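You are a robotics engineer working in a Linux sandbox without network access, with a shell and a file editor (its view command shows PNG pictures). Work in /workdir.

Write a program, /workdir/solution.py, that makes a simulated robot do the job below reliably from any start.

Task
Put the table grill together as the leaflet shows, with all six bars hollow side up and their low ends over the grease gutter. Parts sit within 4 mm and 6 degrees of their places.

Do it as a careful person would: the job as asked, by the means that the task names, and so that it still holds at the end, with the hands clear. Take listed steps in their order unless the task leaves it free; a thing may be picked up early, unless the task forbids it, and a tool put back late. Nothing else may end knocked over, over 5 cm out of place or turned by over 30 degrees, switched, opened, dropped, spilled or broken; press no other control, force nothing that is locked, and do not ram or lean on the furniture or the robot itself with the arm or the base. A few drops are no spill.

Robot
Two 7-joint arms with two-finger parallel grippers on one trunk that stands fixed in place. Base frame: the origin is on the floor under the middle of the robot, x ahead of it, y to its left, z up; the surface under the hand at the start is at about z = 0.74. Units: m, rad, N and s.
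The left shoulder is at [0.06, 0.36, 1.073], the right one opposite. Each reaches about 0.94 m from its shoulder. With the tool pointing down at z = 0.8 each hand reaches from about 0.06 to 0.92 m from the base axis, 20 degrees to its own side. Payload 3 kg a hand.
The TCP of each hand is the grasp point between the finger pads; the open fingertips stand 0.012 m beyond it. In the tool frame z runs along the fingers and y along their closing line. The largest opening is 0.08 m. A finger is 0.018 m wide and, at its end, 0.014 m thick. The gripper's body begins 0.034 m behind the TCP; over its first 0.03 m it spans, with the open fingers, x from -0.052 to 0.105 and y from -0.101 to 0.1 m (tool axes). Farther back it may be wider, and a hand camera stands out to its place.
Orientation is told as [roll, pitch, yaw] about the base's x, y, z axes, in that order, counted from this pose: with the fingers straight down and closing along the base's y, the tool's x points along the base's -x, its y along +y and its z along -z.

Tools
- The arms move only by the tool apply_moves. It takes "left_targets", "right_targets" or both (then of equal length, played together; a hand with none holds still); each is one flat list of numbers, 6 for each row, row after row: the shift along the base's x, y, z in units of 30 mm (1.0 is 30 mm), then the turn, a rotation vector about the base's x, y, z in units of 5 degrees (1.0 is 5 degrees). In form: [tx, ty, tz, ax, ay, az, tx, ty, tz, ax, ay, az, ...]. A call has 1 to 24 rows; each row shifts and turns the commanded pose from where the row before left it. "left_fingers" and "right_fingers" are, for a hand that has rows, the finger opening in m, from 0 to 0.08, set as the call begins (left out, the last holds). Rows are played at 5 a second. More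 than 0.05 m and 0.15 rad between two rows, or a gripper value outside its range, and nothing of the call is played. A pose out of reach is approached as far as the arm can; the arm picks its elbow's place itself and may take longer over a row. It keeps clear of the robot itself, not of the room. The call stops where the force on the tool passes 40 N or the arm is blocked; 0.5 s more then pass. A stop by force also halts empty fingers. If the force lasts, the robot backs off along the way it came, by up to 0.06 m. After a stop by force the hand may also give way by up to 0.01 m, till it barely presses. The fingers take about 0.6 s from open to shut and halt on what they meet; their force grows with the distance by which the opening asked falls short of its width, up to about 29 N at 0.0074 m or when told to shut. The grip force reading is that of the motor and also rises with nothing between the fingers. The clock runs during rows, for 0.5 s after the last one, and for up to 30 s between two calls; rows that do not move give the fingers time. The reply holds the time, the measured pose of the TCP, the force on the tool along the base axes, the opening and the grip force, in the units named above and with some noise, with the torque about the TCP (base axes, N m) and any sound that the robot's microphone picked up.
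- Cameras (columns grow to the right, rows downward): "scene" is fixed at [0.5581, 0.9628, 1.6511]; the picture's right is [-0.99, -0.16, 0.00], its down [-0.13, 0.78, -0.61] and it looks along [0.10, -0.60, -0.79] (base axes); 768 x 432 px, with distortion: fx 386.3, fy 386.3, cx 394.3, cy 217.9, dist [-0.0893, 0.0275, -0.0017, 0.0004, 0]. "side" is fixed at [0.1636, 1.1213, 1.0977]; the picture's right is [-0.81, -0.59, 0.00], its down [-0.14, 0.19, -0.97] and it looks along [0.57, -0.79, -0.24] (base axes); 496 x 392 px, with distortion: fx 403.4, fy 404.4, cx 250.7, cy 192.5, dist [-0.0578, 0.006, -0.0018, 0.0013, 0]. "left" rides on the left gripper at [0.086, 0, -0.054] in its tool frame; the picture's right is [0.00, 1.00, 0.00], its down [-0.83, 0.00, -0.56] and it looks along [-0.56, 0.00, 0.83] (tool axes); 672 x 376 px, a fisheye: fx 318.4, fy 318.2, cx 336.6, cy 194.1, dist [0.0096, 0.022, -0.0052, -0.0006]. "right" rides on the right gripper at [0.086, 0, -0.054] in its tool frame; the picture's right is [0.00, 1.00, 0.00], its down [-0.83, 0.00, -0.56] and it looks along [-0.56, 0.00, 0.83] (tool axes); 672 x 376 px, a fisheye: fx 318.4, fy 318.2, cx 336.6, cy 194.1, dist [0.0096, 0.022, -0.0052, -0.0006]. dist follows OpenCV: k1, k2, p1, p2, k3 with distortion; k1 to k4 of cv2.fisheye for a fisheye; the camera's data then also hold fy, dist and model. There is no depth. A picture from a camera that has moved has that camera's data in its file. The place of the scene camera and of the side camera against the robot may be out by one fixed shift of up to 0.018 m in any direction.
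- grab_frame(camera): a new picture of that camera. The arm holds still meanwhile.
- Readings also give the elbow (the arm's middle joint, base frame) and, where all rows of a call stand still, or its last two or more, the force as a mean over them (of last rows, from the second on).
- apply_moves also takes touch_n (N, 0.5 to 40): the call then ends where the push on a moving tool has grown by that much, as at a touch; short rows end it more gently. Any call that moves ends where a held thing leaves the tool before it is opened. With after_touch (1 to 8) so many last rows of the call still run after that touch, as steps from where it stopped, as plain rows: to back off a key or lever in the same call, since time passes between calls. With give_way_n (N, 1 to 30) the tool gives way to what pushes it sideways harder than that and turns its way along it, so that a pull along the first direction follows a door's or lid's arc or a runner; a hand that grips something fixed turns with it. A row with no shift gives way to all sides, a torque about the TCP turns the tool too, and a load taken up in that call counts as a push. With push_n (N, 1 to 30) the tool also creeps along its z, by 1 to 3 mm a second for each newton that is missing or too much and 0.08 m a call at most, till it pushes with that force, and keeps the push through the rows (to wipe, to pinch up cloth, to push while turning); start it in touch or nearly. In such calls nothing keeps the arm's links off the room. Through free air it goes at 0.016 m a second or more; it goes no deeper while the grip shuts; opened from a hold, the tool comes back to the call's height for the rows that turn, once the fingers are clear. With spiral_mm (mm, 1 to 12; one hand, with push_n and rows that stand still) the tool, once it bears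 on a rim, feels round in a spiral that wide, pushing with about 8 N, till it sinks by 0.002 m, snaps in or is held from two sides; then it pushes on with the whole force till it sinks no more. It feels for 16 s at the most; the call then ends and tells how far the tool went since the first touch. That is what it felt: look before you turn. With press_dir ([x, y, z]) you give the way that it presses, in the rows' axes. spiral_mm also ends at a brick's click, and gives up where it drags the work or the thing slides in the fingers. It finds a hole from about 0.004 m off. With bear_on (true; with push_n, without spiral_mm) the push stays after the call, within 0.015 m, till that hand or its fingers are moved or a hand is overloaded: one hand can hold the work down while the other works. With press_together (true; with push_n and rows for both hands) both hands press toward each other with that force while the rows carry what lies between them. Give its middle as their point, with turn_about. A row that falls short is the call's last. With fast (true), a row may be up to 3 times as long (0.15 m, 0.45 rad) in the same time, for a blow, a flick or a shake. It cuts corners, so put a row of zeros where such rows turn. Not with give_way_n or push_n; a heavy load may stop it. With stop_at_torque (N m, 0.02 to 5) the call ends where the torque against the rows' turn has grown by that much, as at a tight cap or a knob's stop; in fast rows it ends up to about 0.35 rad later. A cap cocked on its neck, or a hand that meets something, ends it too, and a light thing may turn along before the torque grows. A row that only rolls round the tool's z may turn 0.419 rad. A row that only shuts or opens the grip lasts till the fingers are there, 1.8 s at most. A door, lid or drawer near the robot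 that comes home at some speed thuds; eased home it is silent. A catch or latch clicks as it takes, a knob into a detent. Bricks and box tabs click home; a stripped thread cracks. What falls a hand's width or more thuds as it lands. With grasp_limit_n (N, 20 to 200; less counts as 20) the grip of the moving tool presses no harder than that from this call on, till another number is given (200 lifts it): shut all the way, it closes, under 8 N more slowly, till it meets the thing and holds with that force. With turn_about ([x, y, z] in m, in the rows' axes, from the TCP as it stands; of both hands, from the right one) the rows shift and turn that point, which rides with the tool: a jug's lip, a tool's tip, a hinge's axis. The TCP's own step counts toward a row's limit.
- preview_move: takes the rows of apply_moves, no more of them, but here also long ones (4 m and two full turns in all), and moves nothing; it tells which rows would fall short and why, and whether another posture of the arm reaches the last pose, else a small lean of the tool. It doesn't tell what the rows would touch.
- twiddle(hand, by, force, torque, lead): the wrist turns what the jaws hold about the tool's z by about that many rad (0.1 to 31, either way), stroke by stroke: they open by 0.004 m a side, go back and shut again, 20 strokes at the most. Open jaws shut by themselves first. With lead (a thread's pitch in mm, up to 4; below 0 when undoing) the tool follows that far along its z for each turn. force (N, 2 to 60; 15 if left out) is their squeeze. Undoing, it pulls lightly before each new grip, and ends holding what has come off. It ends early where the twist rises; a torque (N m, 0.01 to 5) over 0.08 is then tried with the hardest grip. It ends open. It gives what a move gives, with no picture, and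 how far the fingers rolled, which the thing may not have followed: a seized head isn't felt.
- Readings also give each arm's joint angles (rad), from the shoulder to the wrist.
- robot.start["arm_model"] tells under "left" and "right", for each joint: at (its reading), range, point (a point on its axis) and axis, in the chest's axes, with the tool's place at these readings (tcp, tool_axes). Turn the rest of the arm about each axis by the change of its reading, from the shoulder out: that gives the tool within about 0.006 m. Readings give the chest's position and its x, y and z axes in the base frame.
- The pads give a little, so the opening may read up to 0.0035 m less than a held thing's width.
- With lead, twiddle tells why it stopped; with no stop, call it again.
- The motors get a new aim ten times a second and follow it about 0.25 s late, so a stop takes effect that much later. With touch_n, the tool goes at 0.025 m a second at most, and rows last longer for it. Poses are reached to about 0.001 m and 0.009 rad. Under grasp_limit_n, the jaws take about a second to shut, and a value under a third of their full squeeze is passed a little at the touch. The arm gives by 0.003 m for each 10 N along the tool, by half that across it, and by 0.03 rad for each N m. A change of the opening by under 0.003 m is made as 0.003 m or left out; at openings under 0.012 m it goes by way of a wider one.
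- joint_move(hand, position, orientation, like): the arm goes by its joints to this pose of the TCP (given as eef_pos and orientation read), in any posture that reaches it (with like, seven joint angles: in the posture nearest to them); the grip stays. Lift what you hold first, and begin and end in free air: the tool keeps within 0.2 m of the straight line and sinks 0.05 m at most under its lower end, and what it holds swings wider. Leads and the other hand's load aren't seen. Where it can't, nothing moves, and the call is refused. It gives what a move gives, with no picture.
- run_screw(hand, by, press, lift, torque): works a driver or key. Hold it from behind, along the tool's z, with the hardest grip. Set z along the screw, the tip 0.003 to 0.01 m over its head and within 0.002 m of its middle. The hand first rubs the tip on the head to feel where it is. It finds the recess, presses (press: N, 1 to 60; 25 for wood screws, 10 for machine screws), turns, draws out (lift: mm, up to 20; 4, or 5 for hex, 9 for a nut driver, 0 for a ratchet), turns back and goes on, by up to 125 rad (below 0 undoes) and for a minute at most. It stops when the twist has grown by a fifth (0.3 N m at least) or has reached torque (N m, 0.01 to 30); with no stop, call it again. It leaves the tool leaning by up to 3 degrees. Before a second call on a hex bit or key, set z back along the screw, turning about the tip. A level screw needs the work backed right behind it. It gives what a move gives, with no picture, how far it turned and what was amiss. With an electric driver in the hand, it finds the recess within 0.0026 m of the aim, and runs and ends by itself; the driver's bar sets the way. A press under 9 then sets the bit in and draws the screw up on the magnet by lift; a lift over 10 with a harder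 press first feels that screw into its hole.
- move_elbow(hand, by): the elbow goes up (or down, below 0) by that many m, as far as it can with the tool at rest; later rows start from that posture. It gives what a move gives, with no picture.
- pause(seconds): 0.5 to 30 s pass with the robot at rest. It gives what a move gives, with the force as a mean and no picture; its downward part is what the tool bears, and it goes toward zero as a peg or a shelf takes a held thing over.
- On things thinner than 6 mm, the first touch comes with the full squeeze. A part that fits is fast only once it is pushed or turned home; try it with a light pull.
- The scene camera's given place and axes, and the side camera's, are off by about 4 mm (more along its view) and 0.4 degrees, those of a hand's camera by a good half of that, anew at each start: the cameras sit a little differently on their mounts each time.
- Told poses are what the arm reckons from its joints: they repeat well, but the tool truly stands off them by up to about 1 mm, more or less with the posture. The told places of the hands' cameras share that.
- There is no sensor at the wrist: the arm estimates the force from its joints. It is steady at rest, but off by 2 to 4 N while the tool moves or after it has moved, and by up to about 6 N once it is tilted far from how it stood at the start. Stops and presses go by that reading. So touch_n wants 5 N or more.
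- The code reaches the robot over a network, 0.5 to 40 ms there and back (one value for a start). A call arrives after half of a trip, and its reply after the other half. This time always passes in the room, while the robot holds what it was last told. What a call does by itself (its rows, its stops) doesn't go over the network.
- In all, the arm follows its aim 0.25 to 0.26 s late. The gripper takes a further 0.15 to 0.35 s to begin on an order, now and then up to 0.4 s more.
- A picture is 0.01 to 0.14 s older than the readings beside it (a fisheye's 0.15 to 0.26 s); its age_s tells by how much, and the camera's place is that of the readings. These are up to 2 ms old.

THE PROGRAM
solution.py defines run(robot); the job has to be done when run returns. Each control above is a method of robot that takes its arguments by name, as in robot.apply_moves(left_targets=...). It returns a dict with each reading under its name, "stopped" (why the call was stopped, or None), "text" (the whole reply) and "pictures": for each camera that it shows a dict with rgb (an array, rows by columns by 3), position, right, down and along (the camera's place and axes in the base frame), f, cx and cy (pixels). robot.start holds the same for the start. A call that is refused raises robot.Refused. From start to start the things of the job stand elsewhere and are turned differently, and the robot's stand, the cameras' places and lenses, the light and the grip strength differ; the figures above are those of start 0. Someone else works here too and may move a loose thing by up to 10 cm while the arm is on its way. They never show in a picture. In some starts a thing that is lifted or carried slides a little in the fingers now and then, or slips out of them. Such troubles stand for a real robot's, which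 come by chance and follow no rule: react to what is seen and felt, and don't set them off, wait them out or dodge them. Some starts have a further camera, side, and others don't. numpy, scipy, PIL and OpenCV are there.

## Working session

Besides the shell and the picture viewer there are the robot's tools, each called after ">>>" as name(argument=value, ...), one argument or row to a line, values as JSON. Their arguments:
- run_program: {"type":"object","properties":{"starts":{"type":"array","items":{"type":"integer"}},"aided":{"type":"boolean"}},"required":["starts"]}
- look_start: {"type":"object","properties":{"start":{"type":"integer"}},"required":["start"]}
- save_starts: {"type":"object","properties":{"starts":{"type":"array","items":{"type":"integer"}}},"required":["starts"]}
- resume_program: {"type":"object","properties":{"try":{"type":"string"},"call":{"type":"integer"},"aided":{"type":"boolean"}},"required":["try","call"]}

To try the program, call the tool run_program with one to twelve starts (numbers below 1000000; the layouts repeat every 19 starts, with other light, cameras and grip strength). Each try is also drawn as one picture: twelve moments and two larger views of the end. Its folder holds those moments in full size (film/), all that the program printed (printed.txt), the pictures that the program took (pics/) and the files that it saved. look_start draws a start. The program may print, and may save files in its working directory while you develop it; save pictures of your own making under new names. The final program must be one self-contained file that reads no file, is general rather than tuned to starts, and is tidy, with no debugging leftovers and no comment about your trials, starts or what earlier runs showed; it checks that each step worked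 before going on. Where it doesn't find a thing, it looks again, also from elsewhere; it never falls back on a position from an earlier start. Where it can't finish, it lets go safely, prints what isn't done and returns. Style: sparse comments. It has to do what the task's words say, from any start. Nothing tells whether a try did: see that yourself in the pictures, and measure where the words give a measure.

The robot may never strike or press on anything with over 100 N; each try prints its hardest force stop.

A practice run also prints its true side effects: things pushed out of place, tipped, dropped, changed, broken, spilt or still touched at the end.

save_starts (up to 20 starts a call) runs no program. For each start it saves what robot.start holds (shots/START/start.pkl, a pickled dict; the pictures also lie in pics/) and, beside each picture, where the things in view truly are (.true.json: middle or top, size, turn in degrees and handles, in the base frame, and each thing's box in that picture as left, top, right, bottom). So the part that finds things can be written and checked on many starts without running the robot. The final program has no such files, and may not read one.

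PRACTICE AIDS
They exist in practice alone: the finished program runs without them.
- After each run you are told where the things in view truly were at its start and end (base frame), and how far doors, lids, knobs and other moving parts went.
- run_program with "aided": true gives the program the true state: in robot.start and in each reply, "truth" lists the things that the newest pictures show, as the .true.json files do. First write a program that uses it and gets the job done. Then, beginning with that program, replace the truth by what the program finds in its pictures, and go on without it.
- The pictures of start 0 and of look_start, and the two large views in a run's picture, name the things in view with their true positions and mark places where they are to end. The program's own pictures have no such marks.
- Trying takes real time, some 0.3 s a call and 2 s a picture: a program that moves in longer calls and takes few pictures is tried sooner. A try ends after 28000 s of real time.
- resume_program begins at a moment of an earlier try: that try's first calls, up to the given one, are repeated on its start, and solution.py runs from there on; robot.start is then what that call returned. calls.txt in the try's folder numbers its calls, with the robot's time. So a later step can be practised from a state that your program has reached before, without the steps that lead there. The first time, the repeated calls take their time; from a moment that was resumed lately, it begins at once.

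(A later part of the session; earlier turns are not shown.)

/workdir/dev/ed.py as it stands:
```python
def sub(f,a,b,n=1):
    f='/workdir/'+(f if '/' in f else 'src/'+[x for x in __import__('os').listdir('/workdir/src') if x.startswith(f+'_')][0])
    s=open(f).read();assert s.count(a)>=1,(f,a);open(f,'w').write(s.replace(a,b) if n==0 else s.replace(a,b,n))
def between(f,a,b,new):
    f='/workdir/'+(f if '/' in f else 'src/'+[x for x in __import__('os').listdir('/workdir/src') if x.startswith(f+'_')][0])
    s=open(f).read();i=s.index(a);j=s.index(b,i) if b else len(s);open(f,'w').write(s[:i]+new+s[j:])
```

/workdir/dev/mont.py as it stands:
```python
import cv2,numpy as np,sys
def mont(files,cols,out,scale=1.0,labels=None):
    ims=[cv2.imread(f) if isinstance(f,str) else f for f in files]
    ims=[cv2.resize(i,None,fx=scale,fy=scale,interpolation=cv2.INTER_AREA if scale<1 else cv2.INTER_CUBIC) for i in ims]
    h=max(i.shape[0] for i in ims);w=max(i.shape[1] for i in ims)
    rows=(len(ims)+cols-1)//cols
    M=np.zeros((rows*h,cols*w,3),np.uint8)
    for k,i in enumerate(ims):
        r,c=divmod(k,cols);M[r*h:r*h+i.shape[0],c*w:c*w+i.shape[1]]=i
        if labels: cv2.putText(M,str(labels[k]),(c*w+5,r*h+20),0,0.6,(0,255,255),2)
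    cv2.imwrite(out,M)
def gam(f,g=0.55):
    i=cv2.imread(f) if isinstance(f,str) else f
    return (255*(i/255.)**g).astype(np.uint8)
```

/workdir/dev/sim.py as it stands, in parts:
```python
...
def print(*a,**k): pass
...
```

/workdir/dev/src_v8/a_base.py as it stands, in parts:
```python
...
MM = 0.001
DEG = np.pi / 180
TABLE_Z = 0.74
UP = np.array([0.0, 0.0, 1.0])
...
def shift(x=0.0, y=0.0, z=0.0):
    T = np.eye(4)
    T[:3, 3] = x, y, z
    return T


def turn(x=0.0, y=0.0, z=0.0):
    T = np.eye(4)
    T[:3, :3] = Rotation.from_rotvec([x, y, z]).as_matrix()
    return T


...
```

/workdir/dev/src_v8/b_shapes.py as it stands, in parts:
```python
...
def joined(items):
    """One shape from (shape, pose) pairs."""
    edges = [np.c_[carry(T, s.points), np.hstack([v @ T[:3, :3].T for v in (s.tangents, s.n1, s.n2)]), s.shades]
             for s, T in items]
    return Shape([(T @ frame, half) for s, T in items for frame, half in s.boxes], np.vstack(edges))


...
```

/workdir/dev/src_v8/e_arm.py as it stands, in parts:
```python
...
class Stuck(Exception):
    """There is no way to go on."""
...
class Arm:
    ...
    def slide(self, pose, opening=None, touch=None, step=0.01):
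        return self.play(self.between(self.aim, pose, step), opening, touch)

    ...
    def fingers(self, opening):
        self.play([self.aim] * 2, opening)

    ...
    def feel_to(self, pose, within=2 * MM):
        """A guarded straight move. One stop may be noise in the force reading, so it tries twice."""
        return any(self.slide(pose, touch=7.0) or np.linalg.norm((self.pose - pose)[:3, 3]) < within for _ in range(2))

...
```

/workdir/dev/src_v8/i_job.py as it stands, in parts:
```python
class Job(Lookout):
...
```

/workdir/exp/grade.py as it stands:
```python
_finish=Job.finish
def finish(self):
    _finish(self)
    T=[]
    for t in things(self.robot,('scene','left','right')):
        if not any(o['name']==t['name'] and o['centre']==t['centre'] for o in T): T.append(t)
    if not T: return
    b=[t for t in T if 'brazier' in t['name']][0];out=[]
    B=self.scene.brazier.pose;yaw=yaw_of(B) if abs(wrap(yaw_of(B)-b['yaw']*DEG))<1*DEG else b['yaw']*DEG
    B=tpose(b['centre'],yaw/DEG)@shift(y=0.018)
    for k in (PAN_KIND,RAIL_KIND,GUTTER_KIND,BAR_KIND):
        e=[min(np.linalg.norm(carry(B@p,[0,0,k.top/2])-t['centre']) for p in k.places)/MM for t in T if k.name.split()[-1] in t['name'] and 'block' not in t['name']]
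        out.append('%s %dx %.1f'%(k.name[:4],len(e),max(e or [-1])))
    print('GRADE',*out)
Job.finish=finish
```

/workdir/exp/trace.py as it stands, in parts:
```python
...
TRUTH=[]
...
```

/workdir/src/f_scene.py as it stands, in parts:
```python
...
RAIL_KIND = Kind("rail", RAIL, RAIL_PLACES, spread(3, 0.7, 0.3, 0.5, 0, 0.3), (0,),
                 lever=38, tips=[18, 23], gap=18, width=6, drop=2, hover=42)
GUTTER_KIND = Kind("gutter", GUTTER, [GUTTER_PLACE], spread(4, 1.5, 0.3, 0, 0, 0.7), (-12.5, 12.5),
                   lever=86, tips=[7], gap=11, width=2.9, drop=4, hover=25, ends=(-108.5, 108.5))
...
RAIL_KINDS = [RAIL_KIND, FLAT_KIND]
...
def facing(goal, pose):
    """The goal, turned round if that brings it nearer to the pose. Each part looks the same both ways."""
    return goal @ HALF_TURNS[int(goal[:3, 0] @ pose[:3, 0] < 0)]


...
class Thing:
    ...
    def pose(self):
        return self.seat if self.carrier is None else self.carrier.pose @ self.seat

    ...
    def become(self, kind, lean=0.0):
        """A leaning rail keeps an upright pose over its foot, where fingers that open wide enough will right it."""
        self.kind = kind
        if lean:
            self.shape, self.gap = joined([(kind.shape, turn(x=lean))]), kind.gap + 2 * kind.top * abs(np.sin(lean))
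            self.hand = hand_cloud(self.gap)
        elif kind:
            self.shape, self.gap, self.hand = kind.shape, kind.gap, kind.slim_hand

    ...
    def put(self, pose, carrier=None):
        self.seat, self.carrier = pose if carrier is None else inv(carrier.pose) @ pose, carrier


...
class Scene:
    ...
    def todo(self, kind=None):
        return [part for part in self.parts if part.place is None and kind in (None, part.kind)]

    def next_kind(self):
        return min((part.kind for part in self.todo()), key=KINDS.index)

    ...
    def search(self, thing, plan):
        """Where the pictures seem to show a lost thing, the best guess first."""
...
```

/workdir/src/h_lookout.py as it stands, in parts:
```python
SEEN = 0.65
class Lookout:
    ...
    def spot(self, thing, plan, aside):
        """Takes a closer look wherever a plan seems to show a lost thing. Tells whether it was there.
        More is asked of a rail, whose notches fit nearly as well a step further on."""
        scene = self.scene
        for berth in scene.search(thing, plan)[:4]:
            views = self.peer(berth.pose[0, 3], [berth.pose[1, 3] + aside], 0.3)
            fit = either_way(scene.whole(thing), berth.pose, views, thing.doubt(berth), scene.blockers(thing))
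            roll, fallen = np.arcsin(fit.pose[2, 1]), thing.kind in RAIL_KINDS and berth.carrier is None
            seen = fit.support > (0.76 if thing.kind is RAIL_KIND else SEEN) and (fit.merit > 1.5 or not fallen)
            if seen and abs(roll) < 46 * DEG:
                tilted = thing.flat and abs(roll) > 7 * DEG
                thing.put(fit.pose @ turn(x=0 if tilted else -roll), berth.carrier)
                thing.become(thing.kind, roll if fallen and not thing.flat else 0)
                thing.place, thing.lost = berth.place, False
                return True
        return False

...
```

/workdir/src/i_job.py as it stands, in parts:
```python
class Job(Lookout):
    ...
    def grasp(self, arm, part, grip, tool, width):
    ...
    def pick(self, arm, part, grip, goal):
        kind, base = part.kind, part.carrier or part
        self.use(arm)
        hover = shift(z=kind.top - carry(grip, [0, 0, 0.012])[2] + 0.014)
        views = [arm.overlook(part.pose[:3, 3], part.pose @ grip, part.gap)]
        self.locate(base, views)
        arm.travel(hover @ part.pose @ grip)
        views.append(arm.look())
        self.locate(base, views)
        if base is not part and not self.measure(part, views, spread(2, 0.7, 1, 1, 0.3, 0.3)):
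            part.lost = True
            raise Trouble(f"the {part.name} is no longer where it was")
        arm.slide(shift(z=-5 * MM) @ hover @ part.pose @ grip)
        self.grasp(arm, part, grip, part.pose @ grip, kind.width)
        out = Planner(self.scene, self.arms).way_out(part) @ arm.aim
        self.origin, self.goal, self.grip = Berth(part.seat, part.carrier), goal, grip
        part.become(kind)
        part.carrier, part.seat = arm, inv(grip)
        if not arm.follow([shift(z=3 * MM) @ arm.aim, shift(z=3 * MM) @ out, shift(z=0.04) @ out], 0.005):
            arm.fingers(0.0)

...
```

```bash
cd /workdir/dev && python3 - <<'P'
from ed import *
between('h','''            roll, fallen = np''','''                thing.place, thing.lost = berth''','''            roll, rail = np.arcsin(fit.pose[2, 1]), thing.kind in RAIL_KINDS
            if fit.support > SEEN and (fit.merit > 1.5 or not rail) and abs(roll) < 46 * DEG:
                tilted = thing.flat and abs(roll) > 7 * DEG
                thing.put(fit.pose @ turn(x=0 if tilted else -roll), berth.carrier)
                thing.become(thing.kind, roll if thing.kind is RAIL_KIND and berth.carrier is None else 0)
''')
P
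cd /workdir && cat > exp/x31.py <<'P'
_pick=Job.pick
PLAN={}
def pick(self,arm,part,grip,goal):
    _pick(self,arm,part,grip,goal)
    if part.kind is RAIL_KIND:
        if not PLAN:
            rng=np.random.default_rng(int(self.robot.start['left_eef_pos'][0]*1e5)+3)
            PLAN.update(n=int(rng.random()<0.7),lean=rng.choice([-1,1])*rng.uniform(18,42),x=rng.uniform(-0.04,0.01),mode=MODE if MODE else rng.choice(['lean','drop']),h=rng.uniform(0.03,0.12),y=rng.uniform(-22,22)*MM)
        if PLAN['n']==0:
            PLAN['n']=-9;start=self.origin.pose;stand=self.scene.stands[1].pose
            if PLAN['mode']=='lean':
                s=np.sign(PLAN['lean']);a=abs(PLAN['lean'])*DEG;foot=9.5-14*np.tan(a)-3/np.cos(a)
                G=stand@shift(0,s*foot*MM,0.011+0.003*np.sin(a));G=shift(*np.sign(G[0,0])*G[:3,0]*PLAN['x'])@G
                L=facing(G@turn(x=-s*min(a,22*DEG)),start);G=facing(G,start)
                arm.slide(shift(z=0.03)@G@grip);arm.slide(shift(z=0.002)@G@grip,step=0.004);arm.slide(L@grip,step=0.003)
                arm.fingers(0.045);arm.slide(shift(z=0.05)@arm.aim);arm.fingers(0.0)
                print('leant',len(self.scene.todo(RAIL_KIND)),'%.0f'%PLAN['lean'])
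            else:
                arm.slide(shift(*start[:3,1]*PLAN['y']+(PLAN['h']-0.04)*UP)@arm.aim@turn(x=PLAN['lean']/4*DEG));arm.fingers(0.014);arm.fingers(0.0)
                print('dropped',len(self.scene.todo(RAIL_KIND)),'h%.0f y%.0f'%(PLAN['h']/MM,PLAN['y']/MM))
        PLAN['n']-=1
Job.pick=pick
_find=Job.find
def find(self,thing):
    _find(self,thing)
    if 'rail'==thing.name: print('found','flat' if thing.flat else 'gap %.0f'%(thing.gap/MM),'z%.0f'%((thing.pose[2,3]-TABLE_Z)/MM),thing.carrier and 'slot',[t.get('tilt') for t in TRUTH[0] if 'rail' in t['name']] if TRUTH else '')
Job.find=find
_adv=Job.advance
def advance(self):
    if self.scene.next_kind() is GUTTER_KIND: raise Stuck('enough')
    _adv(self)
Job.advance=advance
MODE='lean'
P
dev/build.sh exp/common.py exp/trace.py exp/grade.py exp/x31.py; cd dev; OMP_NUM_THREADS=1 timeout 500 python3 sim.py 2>&1 | tail -5 | cut -c1-200
```

```text
1906 solution.py
Traceback (most recent call last):
  File "/workdir/dev/sim.py", line 47, in <module>
    if ':' in sys.argv[1]:
              ~~~~~~~~^^^
IndexError: list index out of range
```

>>> run_program(
  starts=[152,153,154,155,156,157],
  aided=true,
)

```text
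start 152: the program ran to its end; ended at 366 s after 190 calls; force stops 0; side effects: none; picture: runs/086_start152/film.png
truly, at the start (base frame, m): table brazier middle [0.767, 0.216, 0.789], turned -84.0 degrees; coal pan middle [0.732, 0.678, 0.754], turned 143.0 degrees; grease gutter middle [0.57, 0.243, 0.75], turned -99.0 degrees; notched rail middle [0.802, 0.503, 0.771], turned 9.0 degrees; notched rail middle [0.81, 0.454, 0.771], turned 9.0 degrees; grill bar middle [0.696, -0.001, 0.769], turned -88.0 degrees; grill bar middle [0.697, -0.041, 0.769], turned -88.0 degrees; grill bar middle [0.698, -0.081, 0.769], turned -88.0 degrees; grill bar middle [0.699, -0.121, 0.769], turned -88.0 degrees; grill bar middle [0.701, -0.161, 0.769], turned -88.0 degrees; grill bar middle [0.702, -0.201, 0.769], turned -88.0 degrees; notched block middle [0.699, -0.101, 0.754], turned -88.0 degrees
truly, at the end (base frame, m): table brazier middle [0.767, 0.216, 0.789], turned -84.0 degrees; coal pan middle [0.785, 0.218, 0.778], turned 96.0 degrees; grease gutter middle [0.57, 0.243, 0.75], turned -99.0 degrees; notched rail middle [0.802, 0.487, 0.767], turned 9.0 degrees; notched rail middle [0.725, 0.212, 0.823], turned -84.0 degrees; grill bar middle [0.696, -0.001, 0.769], turned -88.0 degrees; grill bar middle [0.697, -0.041, 0.769], turned -88.0 degrees; grill bar middle [0.698, -0.081, 0.769], turned -88.0 degrees; grill bar middle [0.699, -0.121, 0.769], turned -88.0 degrees; grill bar middle [0.701, -0.161, 0.769], turned -88.0 degrees; grill bar middle [0.702, -0.201, 0.769], turned -88.0 degrees
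leant 1 -20
Trying again: the rail has left the fingers.
Stopping: the rail could not be found.
GRADE coal 1x 0.6 rail 2x 274.0 gutt 1x 134.1 bar 6x 346.3
Not in place: 1 x rail, 1 x gutter, 6 x bar
real 468 cpu 76

start 153: the program ran to its end; ended at 332 s after 151 calls; force stops 0; side effects: none; picture: runs/086_start153/film.png
truly, at the start (base frame, m): table brazier middle [0.752, 0.23, 0.789], turned -174.0 degrees; coal pan middle [0.796, 0.633, 0.754], turned -105.0 degrees; grease gutter middle [0.732, 0.046, 0.75], turned -179.0 degrees; notched rail middle [0.737, 0.452, 0.771], turned 1.0 degrees; notched rail middle [0.738, 0.402, 0.771], turned 1.0 degrees; grill bar middle [0.83, -0.066, 0.769], turned -88.0 degrees; grill bar middle [0.831, -0.106, 0.769], turned -88.0 degrees; grill bar middle [0.832, -0.146, 0.769], turned -88.0 degrees; grill bar middle [0.833, -0.186, 0.769], turned -88.0 degrees; grill bar middle [0.834, -0.226, 0.769], turned -88.0 degrees; grill bar middle [0.836, -0.266, 0.769], turned -88.0 degrees; slotted block middle [0.737, 0.427, 0.752], turned -89.0 degrees; notched block middle [0.833, -0.166, 0.754], turned -88.0 degrees
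truly, at the end (base frame, m): table brazier middle [0.677, 0.155, 0.789], turned -174.0 degrees; coal pan middle [0.679, 0.137, 0.778], turned -174.0 degrees; grease gutter middle [0.652, -0.146, 0.75], turned 90.0 degrees; notched rail middle [0.673, 0.197, 0.823], turned 6.0 degrees; notched rail middle [0.687, 0.077, 0.831], turned 7.0 degrees; grill bar middle [0.83, -0.066, 0.769], turned -88.0 degrees; grill bar middle [0.831, -0.106, 0.769], turned -88.0 degrees; grill bar middle [0.832, -0.146, 0.769], turned -88.0 degrees; grill bar middle [0.833, -0.186, 0.769], turned -88.0 degrees; grill bar middle [0.834, -0.226, 0.769], turned -88.0 degrees; grill bar middle [0.836, -0.266, 0.769], turned -88.0 degrees
leant 1 24
Trying again: the rail has left the fingers.
found gap 78 z12 None [0, 47]
Stopping: enough.
GRADE coal 1x 0.6 rail 2x 1.6 gutt 1x 386.6 bar 6x 437.7
Not in place: 1 x gutter, 6 x bar
real 420 cpu 50

start 154: the program ran to its end; ended at 410 s after 200 calls; force stops 0; side effects: none; picture: runs/086_start154/film.png
truly, at the start (base frame, m): table brazier middle [0.748, 0.165, 0.789], turned -93.0 degrees; coal pan middle [0.729, 0.659, 0.754], turned 50.0 degrees; grease gutter middle [0.603, -0.017, 0.75], turned 88.0 degrees; notched rail middle [0.811, 0.451, 0.771], turned 11.0 degrees; notched rail middle [0.82, 0.402, 0.771], turned 11.0 degrees; grill bar middle [0.765, -0.034, 0.769], turned -88.0 degrees; grill bar middle [0.766, -0.074, 0.769], turned -88.0 degrees; grill bar middle [0.768, -0.114, 0.769], turned -88.0 degrees; grill bar middle [0.769, -0.154, 0.769], turned -88.0 degrees; grill bar middle [0.77, -0.194, 0.769], turned -88.0 degrees; grill bar middle [0.771, -0.234, 0.769], turned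 -88.0 degrees; slotted block middle [0.816, 0.426, 0.752], turned -79.0 degrees
truly, at the end (base frame, m): table brazier middle [0.709, 0.198, 0.789], turned -94.0 degrees; coal pan middle [0.726, 0.196, 0.778], turned -94.0 degrees; grease gutter middle [0.603, -0.017, 0.75], turned 88.0 degrees; notched rail middle [0.786, 0.192, 0.831], turned -94.0 degrees; notched rail middle [0.779, 0.429, 0.767], turned 11.0 degrees; grill bar middle [0.765, -0.034, 0.769], turned -88.0 degrees; grill bar middle [0.766, -0.074, 0.769], turned -88.0 degrees; grill bar middle [0.768, -0.114, 0.769], turned -88.0 degrees; grill bar middle [0.769, -0.154, 0.769], turned -88.0 degrees; grill bar middle [0.77, -0.194, 0.769], turned -88.0 degrees; grill bar middle [0.771, -0.234, 0.769], turned -88.0 degrees
leant 1 21
Trying again: the rail has left the fingers.
Stopping: the rail could not be found.
GRADE coal 1x 1.4 rail 2x 244.9 gutt 1x 229.1 bar 6x 355.9
Not in place: 1 x rail, 1 x gutter, 6 x bar
real 508 cpu 77

start 155: the program ran to its end; ended at 334 s after 146 calls; force stops 0; side effects: none; picture: runs/086_start155/film.png
truly, at the start (base frame, m): table brazier middle [0.75, 0.168, 0.789], turned -92.0 degrees; coal pan middle [0.723, 0.635, 0.754], turned 68.0 degrees; grease gutter middle [0.592, 0.066, 0.75], turned -100.0 degrees; notched rail middle [0.805, 0.444, 0.771], turned -2.0 degrees; notched rail middle [0.803, 0.394, 0.771], turned -2.0 degrees; grill bar middle [0.84, -0.076, 0.769], turned -120.0 degrees; grill bar middle [0.82, -0.111, 0.769], turned -120.0 degrees; grill bar middle [0.8, -0.146, 0.769], turned -120.0 degrees; grill bar middle [0.78, -0.181, 0.769], turned -120.0 degrees; grill bar middle [0.761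, -0.215, 0.769], turned -120.0 degrees; grill bar middle [0.741, -0.25, 0.769], turned -120.0 degrees; slotted block middle [0.804, 0.419, 0.752], turned -92.0 degrees; notched block middle [0.79, -0.163, 0.754], turned -120.0 degrees
truly, at the end (base frame, m): table brazier middle [0.632, 0.153, 0.789], turned -91.0 degrees; coal pan middle [0.65, 0.154, 0.778], turned 89.0 degrees; grease gutter middle [0.62, -0.16, 0.75], turned -90.0 degrees; notched rail middle [0.809, 0.398, 0.767], turned -3.0 degrees; notched rail middle [0.804, 0.366, 0.771], turned -3.0 degrees; grill bar middle [0.84, -0.076, 0.769], turned -120.0 degrees; grill bar middle [0.82, -0.111, 0.769], turned -120.0 degrees; grill bar middle [0.8, -0.146, 0.769], turned -120.0 degrees; grill bar middle [0.78, -0.181, 0.769], turned -120.0 degrees; grill bar middle [0.761, -0.215, 0.769], turned -120.0 degrees; grill bar middle [0.741, -0.25, 0.769], turned -120.0 degrees
leant 2 19
Trying again: the rail has left the fingers.
found gap 19 z10 None [47, 0]
Trying again: the rail stand is no longer where it was.
Stopping: the rail stand could not be found.
GRADE coal 1x 1.5 rail 2x 273.4 gutt 1x 327.4 bar 6x 339.1
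Not in place: 2 x rail, 1 x gutter, 6 x bar
real 407 cpu 57

start 156: the program ran to its end; ended at 420 s after 205 calls; force stops 0; side effects: none; picture: runs/086_start156/film.png
truly, at the start (base frame, m): table brazier middle [0.778, 0.216, 0.789], turned -87.0 degrees; coal pan middle [0.781, 0.685, 0.754], turned 149.0 degrees; grease gutter middle [0.634, 0.341, 0.75], turned -92.0 degrees; notched rail middle [0.779, 0.533, 0.771], turned -1.0 degrees; notched rail middle [0.778, 0.483, 0.771], turned -1.0 degrees; grill bar middle [0.685, -0.012, 0.769], turned -68.0 degrees; grill bar middle [0.701, -0.049, 0.769], turned -68.0 degrees; grill bar middle [0.716, -0.086, 0.769], turned -68.0 degrees; grill bar middle [0.731, -0.123, 0.769], turned -68.0 degrees; grill bar middle [0.746, -0.16, 0.769], turned -68.0 degrees; grill bar middle [0.762, -0.197, 0.769], turned -68.0 degrees; notched block middle [0.723, -0.104, 0.754], turned -68.0 degrees
truly, at the end (base frame, m): table brazier middle [0.778, 0.216, 0.789], turned -87.0 degrees; coal pan middle [0.796, 0.218, 0.778], turned 94.0 degrees; grease gutter middle [0.634, 0.341, 0.75], turned -92.0 degrees; notched rail middle [0.777, 0.517, 0.767], turned -1.0 degrees; notched rail middle [0.736, 0.213, 0.823], turned -87.0 degrees; grill bar middle [0.685, -0.012, 0.769], turned -68.0 degrees; grill bar middle [0.701, -0.049, 0.769], turned -68.0 degrees; grill bar middle [0.716, -0.086, 0.769], turned -68.0 degrees; grill bar middle [0.731, -0.123, 0.769], turned -68.0 degrees; grill bar middle [0.746, -0.16, 0.769], turned -68.0 degrees; grill bar middle [0.762, -0.197, 0.769], turned -68.0 degrees
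Trying again: the left arm was stopped on its way.
Trying again: the coal pan has left the fingers.
leant 1 -22
Trying again: the rail has left the fingers.
Stopping: the rail could not be found.
GRADE coal 1x 1.1 rail 2x 311.3 gutt 1x 155.1 bar 6x 333.6
Not in place: 1 x rail, 1 x gutter, 6 x bar
real 516 cpu 85

start 157: the program ran to its end; ended at 792 s after 373 calls; force stops 0; side effects: none; picture: runs/086_start157/film.png
truly, at the start (base frame, m): table brazier middle [0.843, 0.012, 0.789], turned -92.0 degrees; coal pan middle [0.84, 0.482, 0.754], turned 8.0 degrees; grease gutter middle [0.638, 0.007, 0.75], turned 84.0 degrees; notched rail middle [0.794, 0.298, 0.771], turned 8.0 degrees; notched rail middle [0.8, 0.249, 0.771], turned 8.0 degrees; grill bar middle [0.786, -0.204, 0.769], turned -89.0 degrees; grill bar middle [0.786, -0.244, 0.769], turned -89.0 degrees; grill bar middle [0.787, -0.284, 0.769], turned -89.0 degrees; grill bar middle [0.788, -0.324, 0.769], turned -89.0 degrees; grill bar middle [0.789, -0.364, 0.769], turned -89.0 degrees; grill bar middle [0.79, -0.404, 0.769], turned -89.0 degrees; notched block middle [0.788, -0.304, 0.754], turned -89.0 degrees; slotted block middle [0.797, 0.273, 0.752], turned -82.0 degrees
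truly, at the end (base frame, m): table brazier middle [0.664, 0.051, 0.789], turned -92.0 degrees; coal pan middle [0.681, 0.051, 0.778], turned 89.0 degrees; grease gutter middle [0.644, -0.255, 0.75], turned 90.0 degrees; notched rail middle [0.621, 0.053, 0.823], turned -92.0 degrees; notched rail middle [0.7, 0.325, 0.767], turned 14.0 degrees; grill bar middle [0.786, -0.204, 0.769], turned -89.0 degrees; grill bar middle [0.786, -0.244, 0.769], turned -89.0 degrees; grill bar middle [0.787, -0.284, 0.769], turned -89.0 degrees; grill bar middle [0.788, -0.324, 0.769], turned -89.0 degrees; grill bar middle [0.789, -0.364, 0.769], turned -89.0 degrees; grill bar middle [0.79, -0.404, 0.769], turned -89.0 degrees
Trying again: the gutter is no longer where it was.
leant 1 -27
Trying again: the rail has left the fingers.
found flat z24 None [0, 47]
found flat z24 None [0, 47]
Trying again: the rail stand is no longer where it was.
Stopping: the rail stand could not be found.
GRADE coal 1x 1.2 rail 2x 286.6 gutt 1x 319.5 bar 6x 392.7
Not in place: 1 x rail, 1 x gutter, 6 x bar
real 886 cpu 158
```

```bash
cd /workdir/dev && python3 - <<'P'
from ed import *
sub('h','''            if fit.support > SEEN and (fit.merit > 1.5 or not rail) and abs(roll) < 46 * DEG:''',
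'''            if fit.support > SEEN and (fit.merit > 1.5 or not rail) and abs(roll) < (33 if thing.flat else 57) * DEG:''')
sub('f','''            self.shape, self.gap = joined([(kind.shape, turn(x=lean))]), kind.gap + 2 * kind.top * abs(np.sin(lean))
''','''            self.shape = joined([(kind.shape, turn(x=lean))])
            self.gap = kind.gap + 1.7 * kind.top * abs(np.sin(lean))
''')
P
cd /workdir; grep -v "fit\|play" runs/086_start153/trace.txt | tail -22 | cut -c1-200;  grep -A25 "^find rail" runs/086_start153/trace.txt | tail -3 | cut -c1-200; awk '/^find rail/{f=1} f&&/^pick/{g=1} g' runs/086_start153/trace.txt | head -14 | cut -c1-200; sed -n 44,60p dev/sim.py | cut -c1-160
```

```text
  => error coal pan 0 [-0.  -0.3  0.4] [0.  0.  0.1]
pick left rail [ 0. -0. 30.] [180.  -0.   0.] berth(brazier 1 [  0. -60.  62.] [0. 0. 0.]) call 83 t 251 cpu 38 q [ 0.3  0.6 -0.   1.4  0.1  1.3  0.4] [ 0.2 -0.5 -0.7  2.5 -0.4  1.1 -0.2]
place left rail berth(brazier 1 [  0. -60.  62.] [0. 0. 0.]) call 92 t 271 cpu 39 q [-0.   0.7 -0.1  1.7  0.1  0.7 -0.2] [ 0.2 -0.5 -0.7  2.5 -0.4  1.1 -0.2]
   truth held 29 rail [ 1.5 -0.3 10. ] off [ 1.5  0.3 -1. ] tilt 1 h 45
   truth held 30 rail [ 1.2 -0.2  9.2] off [ 0.7  0.3 -0.2] tilt 1 h 44
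   truth held 31 rail [1.5 0.6 9.6] off [ 0.9 -0.5 -0.7] tilt 0 h 42
let_go left rail berth(brazier 1 [  0. -60.  62.] [0. 0. 0.]) call 100 t 293 cpu 39 q [ 0.3  0.6 -0.1  1.9  0.   0.7  0.3] [ 0.2 -0.5 -0.7  2.5 -0.4  1.1 -0.2]
inspect left ['rail'] call 102 t 297 cpu 39 q [ 0.3  0.5 -0.1  1.9  0.   0.7  0.3] [ 0.2 -0.5 -0.7  2.5 -0.4  1.1 -0.2]
  => error rail 1 [-0.3 -0.   0. ] [ 0.1 -0.  -0. ]
pick left rail [ 0. -0. 30.] [180.  -0.   0.] berth(brazier 0 [ 0. 60. 70.] [0. 0. 0.]) call 104 t 300 cpu 39 q [ 0.3  0.5 -0.   1.5  0.1  1.4  0.3] [ 0.2 -0.5 -0.7  2.5 -0.4  1.1 -0.2]
find rail call 120 t 346 cpu 40 q [ 0.3  0.8 -0.4  1.7 -0.2  0.8  0.2] [ 0.2 -0.5 -0.7  2.5 -0.4  1.1 -0.2]
arrange  call 126 t 363 cpu 46 q [ 0.1  0.7 -0.3  1.3  0.2  1.4 -0.2] [ 0.2 -0.5 -0.7  2.5 -0.4  1.1 -0.2]
pick left rail [-0.  0. 30.] [  0. 180.   0.] berth(brazier 0 [ 0. 60. 70.] [  0.   0. 180.]) call 126 t 365 cpu 48 q [ 0.1  0.7 -0.3  1.3  0.2  1.4 -0.2] [ 0.2 -0.5 -0.7  2.5 -0.4  1.1 -0.2]
place left rail berth(brazier 0 [ 0. 60. 70.] [  0.   0. 180.]) call 135 t 384 cpu 49 q [ 0.1  0.7 -0.2  1.7  0.2  0.7 -0.2] [ 0.2 -0.5 -0.7  2.5 -0.4  1.1 -0.2]
   truth held 40 rail [ 0.9 -0.3 20.8] off [ -0.9  -0.3 -11.8] tilt 1 h 46
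   truth held 41 rail [ 0.9  0.3 21.1] off [ 0.1  0.3 -0.8] tilt 0 h 43
   truth held 42 rail [ 0.9 -0.  21.2] off [ 0.1 -0.1 -0.8] tilt 0 h 43
let_go left rail berth(brazier 0 [ 0. 60. 70.] [  0.   0. 180.]) call 143 t 407 cpu 49 q [ 0.6  0.7 -0.2  1.6  0.2  0.8  0.4] [ 0.2 -0.5 -0.7  2.5 -0.4  1.1 -0.2]
inspect left ['rail', 'rail'] call 145 t 411 cpu 49 q [ 0.6  0.6 -0.2  1.6  0.2  0.9  0.4] [ 0.2 -0.5 -0.7  2.5 -0.4  1.1 -0.2]
  => error rail 0 [-1.1  0.4  0. ] [ 0.2 -0.   0.1]
  => error rail 1 [-0.2 -0.1 -0. ] [ 0.2 -0.   0.1]
finish  call 147 t 414 cpu 50 q [ 0.4  0.6 -0.2  1.4  0.2  1.4  0.3] [ 0.2 -0.5 -0.7  2.5 -0.4  1.1 -0.2]
     fit rail+ v [35] d [-1.4 -3.4 -6.9] [-8.8 -1.   0.2] sup 0.53 n 137 m 0.90
     fit rail+ v [35] d [ 0.7  5.1 -3.2] [ 8.3  1.3 -0.1] sup 0.55 n 137 m 0.99
     fit rail+ v [36] d [ 6.4 -0.1 -6.2] [0.1 1.4 0.2] sup 0.45 n 127 m 0.87
pick right gutter [-108.5    0.    19. ] [ 127.3 -127.3   -0. ] berth(None None [ 652.  -146.1  740. ] [ -0.  -0. -90.]) call 29 t 110 cpu 28 q [0.4 1.  0.1 0.8 0.1 1.6 0.4] [-0.  -0.4 -0.5  2.5 -0.2 
       play 31 right ok None miss [ 0.2 -1.1  1.3] [-0.1 -0.1 -0.1] F [-0.8  0.7  0. ] w 11.4
     fit gutter+ v [13] d [0.1 1.1 0.9] [ 0. -0.  0.] sup 0.76 n 200 m 1.70
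       play 34 right ok 7.0 miss [ 1.  -0.5  0.9] [-0.   0.1  0. ] F [ 0.4  0.4 -0.9] w 11.4
     fit gutter+ v [14] d [-1.   0.1  0.4] [-0.  0.  0.] sup 0.85 n 160 m 1.82
       play 37 right ok 7.0 miss [0.2 0.1 0.4] [-0.   0.1  0. ] F [-0.4  0.8 -0.1] w 11.4
       play 38 right ok None miss [0.1 0.2 0.3] [-0.  0.  0.] F [-0.8  0.8  0.1] w 2.6
place right gutter berth(None None [ 652.  -146.1  740. ] [ -0.  -0. -90.]) call 39 t 137 cpu 29 q [-0.1 -0.4 -0.4  2.5 -0.2  1.  -0.4] [ 0.6  0.8  0.   1.6 -0.   0.7 -0.9]
   truth held 15 gutter [   1.  -108.9   10. ] off [ 0.4 -1.  -0.4] tilt 0 h 22
     fit gutter v [15] d [-0.2  0.1 -0.3] [ 0.7  0.5 -0.1] sup 0.73 n 105 m 1.23
     fit gutter v [15] d [-0.3  0.  -0.2] [1.2 0.7 0. ] sup 0.74 n 105 m 1.24
     fit brazier+ v [15] d [ 0.3 -0.8  0. ] [0.  0.  0.1] sup 0.87 n 337 m 1.71
       play 43 right ok 7.0 miss [-0.6  0.4 -0.3] [-0.1 -0.2 -0. ] F [-0.3  1.6 -1.7] w 2.6
   truth held 16 gutter [   0.7 -108.7    9.5] off [ 0.3 -0.7  0.4] tilt 0 h 21
    except Stuck as e: r='FAIL '+str(e)
    _p(f'{target}:{n}:{seed}',r,' '.join(j.out),'%.0fs'%(time.time()-t0),flush=True);return j
if __name__=='__main__':
    if ':' in sys.argv[1]:
        for a in sys.argv[1:]: t,n,seed=a.split(':');one(t,int(n),int(seed))
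    else:
        for seed in map(int,sys.argv[2].split(',')):
            for target in sys.argv[1].split(','):
                for n in range(19): one(target,n,seed)
```

```bash
cd /workdir; awk '/^pick left rail .*call 126/{g=1} g' runs/086_start153/trace.txt | head -22 | cut -c1-200; python3 - <<'P'
import sys; sys.path.insert(0,'dev')
from mont import *
import glob,re
F=[f for f in sorted(glob.glob('runs/086_start153/pics/*.png')) if re.search('_(left|right)',f) and '/000' not in f]
mont([gam(F[i],0.75) for i in (38,39,40)],3,'dev/m1.png',0.9)
P
```

```text
pick left rail [-0.  0. 30.] [  0. 180.   0.] berth(brazier 0 [ 0. 60. 70.] [  0.   0. 180.]) call 126 t 365 cpu 48 q [ 0.1  0.7 -0.3  1.3  0.2  1.4 -0.2] [ 0.2 -0.5 -0.7  2.5 -0.4  1.1 -0.2]
       play 127 left ok None miss [-0.6 -0.3  0.4] [-0.  -0.1  0. ] F [-1.6  0.1 -0.2] w 80.1
     fit rail+ v [38] d [ 0.1 -0.1  0.3] [0. 0. 0.] sup 0.89 n 198 m 1.74
       play 130 left ok 7.0 miss [ 0.2 -0.2 -0.3] [-0.1  0.1  0.1] F [-0.8  0.9  1.6] w 80.1
     fit rail+ v [39] d [-0.3  0.5 -0.2] [ 0.   0.  -0.1] sup 0.95 n 159 m 1.91
       play 133 left ok 7.0 miss [-0.4 -0.1  0.5] [ 0.2 -0.3 -0. ] F [-1.3  0.1  0.5] w 80.1
       play 134 left ok None miss [ -3.    1.  -10.2] [ 0.  -0.6 -0.1] F [-1.6  0.3 17. ] w 6.0
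       play 135 left ok None miss [ 3.1 -0.8 10.9] [0.2 0.4 0.1] F [-0.9 -0.8 -3.4] w 6.0
place left rail berth(brazier 0 [ 0. 60. 70.] [  0.   0. 180.]) call 135 t 384 cpu 49 q [ 0.1  0.7 -0.2  1.7  0.2  0.7 -0.2] [ 0.2 -0.5 -0.7  2.5 -0.4  1.1 -0.2]
   truth held 40 rail [ 0.9 -0.3 20.8] off [ -0.9  -0.3 -11.8] tilt 1 h 46
     fit rail v [40] d [0.5 0.1 0. ] [ 0.2  0.1 -0. ] sup 0.90 n 61 m 1.40
     fit rail v [40] d [ -1.2   0.  -11.3] [-0.2  0.6 -0.2] sup 1.00 n 58 m 1.91
     fit brazier+ v [40] d [-0.1 -0.7  0.1] [-0. -0.  0.] sup 0.91 n 413 m 1.88
       play 139 left ok 7.0 miss [0.2 0.4 0.3] [-0.2 -0.2 -0.2] F [ 0.3  0.8 -3.2] w 6.0
   truth held 41 rail [ 0.9  0.3 21.1] off [ 0.1  0.3 -0.8] tilt 0 h 43
     fit rail v [41] d [-0.1  0.1 -0.1] [ 0.1  0.1 -0.1] sup 1.00 n 56 m 1.90
     fit rail v [41] d [-0.   0.4 -0.2] [ 0.6  0.1 -0.1] sup 1.00 n 56 m 1.90
     fit brazier+ v [41] d [-0.3  0.3  0.2] [0.  0.  0.2] sup 0.89 n 358 m 1.86
       play 142 left ok 7.0 miss [-0.3  0.  -0.2] [0.  0.4 0.1] F [-0.5 -0.2 -4.3] w 6.0
   truth held 42 rail [ 0.9 -0.  21.2] off [ 0.1 -0.1 -0.8] tilt 0 h 43
     fit rail v [42] d [ 0.2  0.  -0.2] [ 0.1 -0.3  0. ] sup 1.00 n 58 m 1.91
     fit rail v [42] d [ 1.1  0.2 -0.4] [ 0.4 -1.   0.1] sup 1.00 n 60 m 1.91
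```

View /workdir/dev/m1.png

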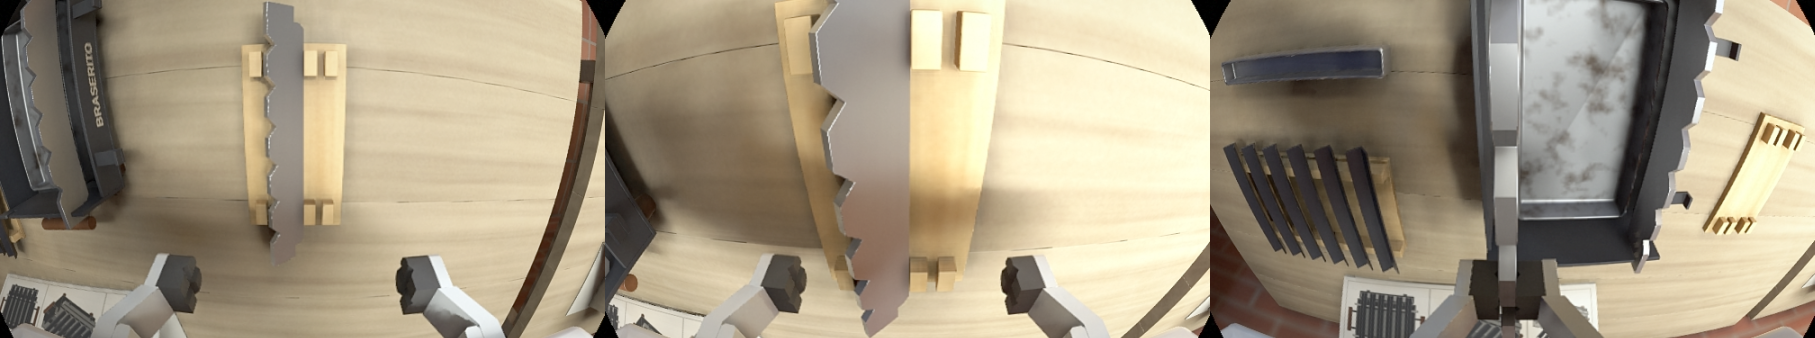

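```bash
cd /workdir/dev && python3 - <<'P'
from ed import *
sub('i','''        self.grasp(arm, part, grip, part.pose @ grip, kind.width)
''','''        if part.leans and arm.feel_to(part.pose @ grip):
            arm.fingers(0.0)
            arm.fingers(0.012)
        self.grasp(arm, part, grip, part.pose @ grip, kind.width)
''')
sub('f','''        self.kind = kind
        if lean:
''','''        self.kind, self.leans = kind, abs(lean) > 5 * DEG
        if self.leans:
''')
P
cd /workdir; sed -i "s/arm.fingers(0.045);arm.slide(shift(z=0.05)@arm.aim)/arm.fingers(0.016);arm.slide(arm.aim@shift(z=-0.035));arm.slide(shift(z=0.03)@arm.aim)/" exp/x31.py
dev/build.sh exp/common.py exp/trace.py exp/grade.py exp/x31.py; cd dev; OMP_NUM_THREADS=1 timeout 560 python3 sim.py none 0 2>&1 | cut -c1-100 | awk '{print $2}' | sort | uniq -c
```

```text
1910 solution.py
     19 ok
```

>>> run_program(
  starts=[152,154,155,156,157,158],
  aided=true,
)

```text
start 152: the program ran to its end; ended at 254 s after 122 calls; force stops 0; side effects: none; picture: runs/087_start152/film.png
truly, at the start (base frame, m): table brazier middle [0.767, 0.216, 0.789], turned -84.0 degrees; coal pan middle [0.732, 0.678, 0.754], turned 143.0 degrees; grease gutter middle [0.57, 0.243, 0.75], turned -99.0 degrees; notched rail middle [0.802, 0.503, 0.771], turned 9.0 degrees; notched rail middle [0.81, 0.454, 0.771], turned 9.0 degrees; grill bar middle [0.696, -0.001, 0.769], turned -88.0 degrees; grill bar middle [0.697, -0.041, 0.769], turned -88.0 degrees; grill bar middle [0.698, -0.081, 0.769], turned -88.0 degrees; grill bar middle [0.699, -0.121, 0.769], turned -88.0 degrees; grill bar middle [0.701, -0.161, 0.769], turned -88.0 degrees; grill bar middle [0.702, -0.201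, 0.769], turned -88.0 degrees; notched block middle [0.699, -0.101, 0.754], turned -88.0 degrees
truly, at the end (base frame, m): table brazier middle [0.767, 0.21, 0.789], turned -84.0 degrees; coal pan middle [0.784, 0.212, 0.778], turned 96.0 degrees; grease gutter middle [0.57, 0.243, 0.75], turned -99.0 degrees; notched rail middle [0.845, 0.218, 0.831], turned -84.0 degrees; notched rail middle [0.725, 0.206, 0.823], turned -84.0 degrees; grill bar middle [0.696, -0.001, 0.769], turned -88.0 degrees; grill bar middle [0.697, -0.041, 0.769], turned -88.0 degrees; grill bar middle [0.698, -0.081, 0.769], turned -88.0 degrees; grill bar middle [0.699, -0.121, 0.769], turned -88.0 degrees; grill bar middle [0.701, -0.161, 0.769], turned -88.0 degrees; grill bar middle [0.702, -0.201, 0.769], turned -88.0 degrees
leant 1 -20
Trying again: the rail has left the fingers.
found gap 70 z12 None [47, 0]
Stopping: enough.
GRADE coal 1x 1.1 rail 2x 0.4 gutt 1x 135.8 bar 6x 340.5
Not in place: 1 x gutter, 6 x bar
real 351 cpu 37

start 154: the program ran to its end; ended at 469 s after 207 calls; force stops 0; side effects: none; picture: runs/087_start154/film.png
truly, at the start (base frame, m): table brazier middle [0.748, 0.165, 0.789], turned -93.0 degrees; coal pan middle [0.729, 0.659, 0.754], turned 50.0 degrees; grease gutter middle [0.603, -0.017, 0.75], turned 88.0 degrees; notched rail middle [0.811, 0.451, 0.771], turned 11.0 degrees; notched rail middle [0.82, 0.402, 0.771], turned 11.0 degrees; grill bar middle [0.765, -0.034, 0.769], turned -88.0 degrees; grill bar middle [0.766, -0.074, 0.769], turned -88.0 degrees; grill bar middle [0.768, -0.114, 0.769], turned -88.0 degrees; grill bar middle [0.769, -0.154, 0.769], turned -88.0 degrees; grill bar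 middle [0.77, -0.194, 0.769], turned -88.0 degrees; grill bar middle [0.771, -0.234, 0.769], turned -88.0 degrees; slotted block middle [0.816, 0.426, 0.752], turned -79.0 degrees
truly, at the end (base frame, m): table brazier middle [0.628, 0.214, 0.789], turned -94.0 degrees; coal pan middle [0.647, 0.212, 0.778], turned -94.0 degrees; grease gutter middle [0.64, -0.174, 0.75], turned 90.0 degrees; notched rail middle [0.706, 0.209, 0.831], turned -94.0 degrees; notched rail middle [0.79, 0.402, 0.767], turned 11.0 degrees; grill bar middle [0.765, -0.034, 0.769], turned -88.0 degrees; grill bar middle [0.766, -0.074, 0.769], turned -88.0 degrees; grill bar middle [0.768, -0.114, 0.769], turned -88.0 degrees; grill bar middle [0.769, -0.154, 0.769], turned -88.0 degrees; grill bar middle [0.77, -0.194, 0.769], turned -88.0 degrees; grill bar middle [0.771, -0.234, 0.769], turned -88.0 degrees
leant 1 21
Trying again: the rail has left the fingers.
found gap 69 z12 None [0, 47]
Trying again: the fingers did not get hold of the rail.
Trying again: the rail is no longer where it was.
found gap 69 z11 None [0, 47]
Trying again: the rail stand is no longer where it was.
Stopping: the rail stand could not be found.
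GRADE coal 1x 1.4 rail 2x 220.7 gutt 1x 408.9 bar 6x 393.4
Not in place: 1 x rail, 1 x gutter, 6 x bar
real 567 cpu 65

start 155: the program ran to its end; ended at 257 s after 110 calls; force stops 0; side effects: none; picture: runs/087_start155/film.png
truly, at the start (base frame, m): table brazier middle [0.75, 0.168, 0.789], turned -92.0 degrees; coal pan middle [0.723, 0.635, 0.754], turned 68.0 degrees; grease gutter middle [0.592, 0.066, 0.75], turned -100.0 degrees; notched rail middle [0.805, 0.444, 0.771], turned -2.0 degrees; notched rail middle [0.803, 0.394, 0.771], turned -2.0 degrees; grill bar middle [0.84, -0.076, 0.769], turned -120.0 degrees; grill bar middle [0.82, -0.111, 0.769], turned -120.0 degrees; grill bar middle [0.8, -0.146, 0.769], turned -120.0 degrees; grill bar middle [0.78, -0.181, 0.769], turned -120.0 degrees; grill bar middle [0.761, -0.215, 0.769], turned -120.0 degrees; grill bar middle [0.741, -0.25, 0.769], turned -120.0 degrees; slotted block middle [0.804, 0.419, 0.752], turned -92.0 degrees; notched block middle [0.79, -0.163, 0.754], turned -120.0 degrees
truly, at the end (base frame, m): table brazier middle [0.632, 0.151, 0.789], turned -91.0 degrees; coal pan middle [0.65, 0.151, 0.778], turned 89.0 degrees; grease gutter middle [0.621, -0.16, 0.75], turned -90.0 degrees; notched rail middle [0.807, 0.409, 0.771], turned -3.0 degrees; notched rail middle [0.803, 0.379, 0.771], turned -3.0 degrees; grill bar middle [0.84, -0.076, 0.769], turned -120.0 degrees; grill bar middle [0.82, -0.111, 0.769], turned -120.0 degrees; grill bar middle [0.8, -0.146, 0.769], turned -120.0 degrees; grill bar middle [0.78, -0.181, 0.769], turned -120.0 degrees; grill bar middle [0.761, -0.215, 0.769], turned -120.0 degrees; grill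 bar middle [0.741, -0.25, 0.769], turned -120.0 degrees
leant 2 19
Trying again: the rail has left the fingers.
found gap 18 z11 None [0, 0]
Stopping: no arm can take a rail to its place.
GRADE coal 1x 0.7 rail 2x 283.8 gutt 1x 325.8 bar 6x 337.3
Not in place: 2 x rail, 1 x gutter, 6 x bar
real 329 cpu 42

start 156: the program ran to its end; ended at 274 s after 125 calls; force stops 0; side effects: none; picture: runs/087_start156/film.png
truly, at the start (base frame, m): table brazier middle [0.778, 0.216, 0.789], turned -87.0 degrees; coal pan middle [0.781, 0.685, 0.754], turned 149.0 degrees; grease gutter middle [0.634, 0.341, 0.75], turned -92.0 degrees; notched rail middle [0.779, 0.533, 0.771], turned -1.0 degrees; notched rail middle [0.778, 0.483, 0.771], turned -1.0 degrees; grill bar middle [0.685, -0.012, 0.769], turned -68.0 degrees; grill bar middle [0.701, -0.049, 0.769], turned -68.0 degrees; grill bar middle [0.716, -0.086, 0.769], turned -68.0 degrees; grill bar middle [0.731, -0.123, 0.769], turned -68.0 degrees; grill bar middle [0.746, -0.16, 0.769], turned -68.0 degrees; grill bar middle [0.762, -0.197, 0.769], turned -68.0 degrees; notched block middle [0.723, -0.104, 0.754], turned -68.0 degrees
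truly, at the end (base frame, m): table brazier middle [0.778, 0.216, 0.789], turned -87.0 degrees; coal pan middle [0.796, 0.217, 0.778], turned 94.0 degrees; grease gutter middle [0.634, 0.341, 0.75], turned -92.0 degrees; notched rail middle [0.736, 0.214, 0.823], turned -87.0 degrees; notched rail middle [0.856, 0.221, 0.831], turned -87.0 degrees; grill bar middle [0.685, -0.012, 0.769], turned -68.0 degrees; grill bar middle [0.701, -0.049, 0.769], turned -68.0 degrees; grill bar middle [0.716, -0.086, 0.769], turned -68.0 degrees; grill bar middle [0.731, -0.123, 0.769], turned -68.0 degrees; grill bar middle [0.746, -0.16, 0.769], turned -68.0 degrees; grill bar middle [0.762, -0.197, 0.769], turned -68.0 degrees
leant 1 -22
Trying again: the rail has left the fingers.
found gap 69 z13 None [0, 47]
Stopping: enough.
GRADE coal 1x 0.6 rail 2x 0.5 gutt 1x 155.2 bar 6x 333.6
Not in place: 1 x gutter, 6 x bar
real 373 cpu 40

start 157: the program ran to its end; ended at 353 s after 158 calls; force stops 0; side effects: none; picture: runs/087_start157/film.png
truly, at the start (base frame, m): table brazier middle [0.843, 0.012, 0.789], turned -92.0 degrees; coal pan middle [0.84, 0.482, 0.754], turned 8.0 degrees; grease gutter middle [0.638, 0.007, 0.75], turned 84.0 degrees; notched rail middle [0.794, 0.298, 0.771], turned 8.0 degrees; notched rail middle [0.8, 0.249, 0.771], turned 8.0 degrees; grill bar middle [0.786, -0.204, 0.769], turned -89.0 degrees; grill bar middle [0.786, -0.244, 0.769], turned -89.0 degrees; grill bar middle [0.787, -0.284, 0.769], turned -89.0 degrees; grill bar middle [0.788, -0.324, 0.769], turned -89.0 degrees; grill bar middle [0.789, -0.364, 0.769], turned -89.0 degrees; grill bar middle [0.79, -0.404, 0.769], turned -89.0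 degrees; notched block middle [0.788, -0.304, 0.754], turned -89.0 degrees; slotted block middle [0.797, 0.273, 0.752], turned -82.0 degrees
truly, at the end (base frame, m): table brazier middle [0.664, 0.05, 0.789], turned -92.0 degrees; coal pan middle [0.681, 0.049, 0.778], turned 88.0 degrees; grease gutter middle [0.644, -0.255, 0.75], turned 90.0 degrees; notched rail middle [0.622, 0.052, 0.823], turned -92.0 degrees; notched rail middle [0.742, 0.048, 0.831], turned -92.0 degrees; grill bar middle [0.786, -0.204, 0.769], turned -89.0 degrees; grill bar middle [0.786, -0.244, 0.769], turned -89.0 degrees; grill bar middle [0.787, -0.284, 0.769], turned -89.0 degrees; grill bar middle [0.788, -0.324, 0.769], turned -89.0 degrees; grill bar middle [0.789, -0.364, 0.769], turned -89.0 degrees; grill bar middle [0.79, -0.404, 0.769], turned -89.0 degrees
leant 1 -27
Trying again: the rail has left the fingers.
found gap 69 z12 None [0, 47]
Stopping: enough.
GRADE coal 1x 1.2 rail 2x 0.7 gutt 1x 319.1 bar 6x 391.9
Not in place: 1 x gutter, 6 x bar
real 457 cpu 46

start 158: the program ran to its end; ended at 425 s after 196 calls; force stops 0; side effects: none; picture: runs/087_start158/film.png
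truly, at the start (base frame, m): table brazier middle [0.789, 0.171, 0.789], turned -89.0 degrees; coal pan middle [0.681, 0.626, 0.754], turned -92.0 degrees; grease gutter middle [0.622, 0.167, 0.75], turned -78.0 degrees; notched rail middle [0.708, 0.441, 0.771], turned 5.0 degrees; notched rail middle [0.712, 0.391, 0.771], turned 5.0 degrees; grill bar middle [0.665, -0.055, 0.769], turned -78.0 degrees; grill bar middle [0.673, -0.095, 0.769], turned -78.0 degrees; grill bar middle [0.682, -0.134, 0.769], turned -78.0 degrees; grill bar middle [0.69, -0.173, 0.769], turned -78.0 degrees; grill bar middle [0.698, -0.212, 0.769], turned -78.0 degrees; grill bar middle [0.707, -0.251, 0.769], turned -78.0 degrees; slotted block middle [0.71, 0.416, 0.752], turned -85.0 degrees; notched block middle [0.686, -0.153, 0.754], turned -78.0 degrees
truly, at the end (base frame, m): table brazier middle [0.73, 0.15, 0.789], turned -88.0 degrees; coal pan middle [0.749, 0.152, 0.778], turned -88.0 degrees; grease gutter middle [0.551, 0.229, 0.75], turned -90.0 degrees; notched rail middle [0.808, 0.154, 0.831], turned -88.0 degrees; notched rail middle [0.688, 0.149, 0.823], turned -88.0 degrees; grill bar middle [0.665, -0.055, 0.769], turned -78.0 degrees; grill bar middle [0.673, -0.095, 0.769], turned -78.0 degrees; grill bar middle [0.682, -0.134, 0.769], turned -78.0 degrees; grill bar middle [0.69, -0.173, 0.769], turned -78.0 degrees; grill bar middle [0.698, -0.212, 0.769], turned -78.0 degrees; grill bar middle [0.707, -0.251, 0.769], turned -78.0 degrees; slotted block middle [0.708, 0.477, 0.752], turned -85.0 degrees
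leant 1 20
Trying again: the rail has left the fingers.
found gap 70 z12 None [0, 47]
Trying again: the fingers did not get hold of the rail.
Trying again: the rail is no longer where it was.
found gap 70 z12 None [0, 47]
Trying again: the fingers did not get hold of the rail.
Trying again: the rail is no longer where it was.
found gap 70 z12 None [0, 47]
Stopping: enough.
GRADE coal 1x 1.8 rail 2x 1.5 gutt 1x 139.5 bar 6x 322.2
Not in place: 1 x gutter, 6 x bar
real 513 cpu 67
```

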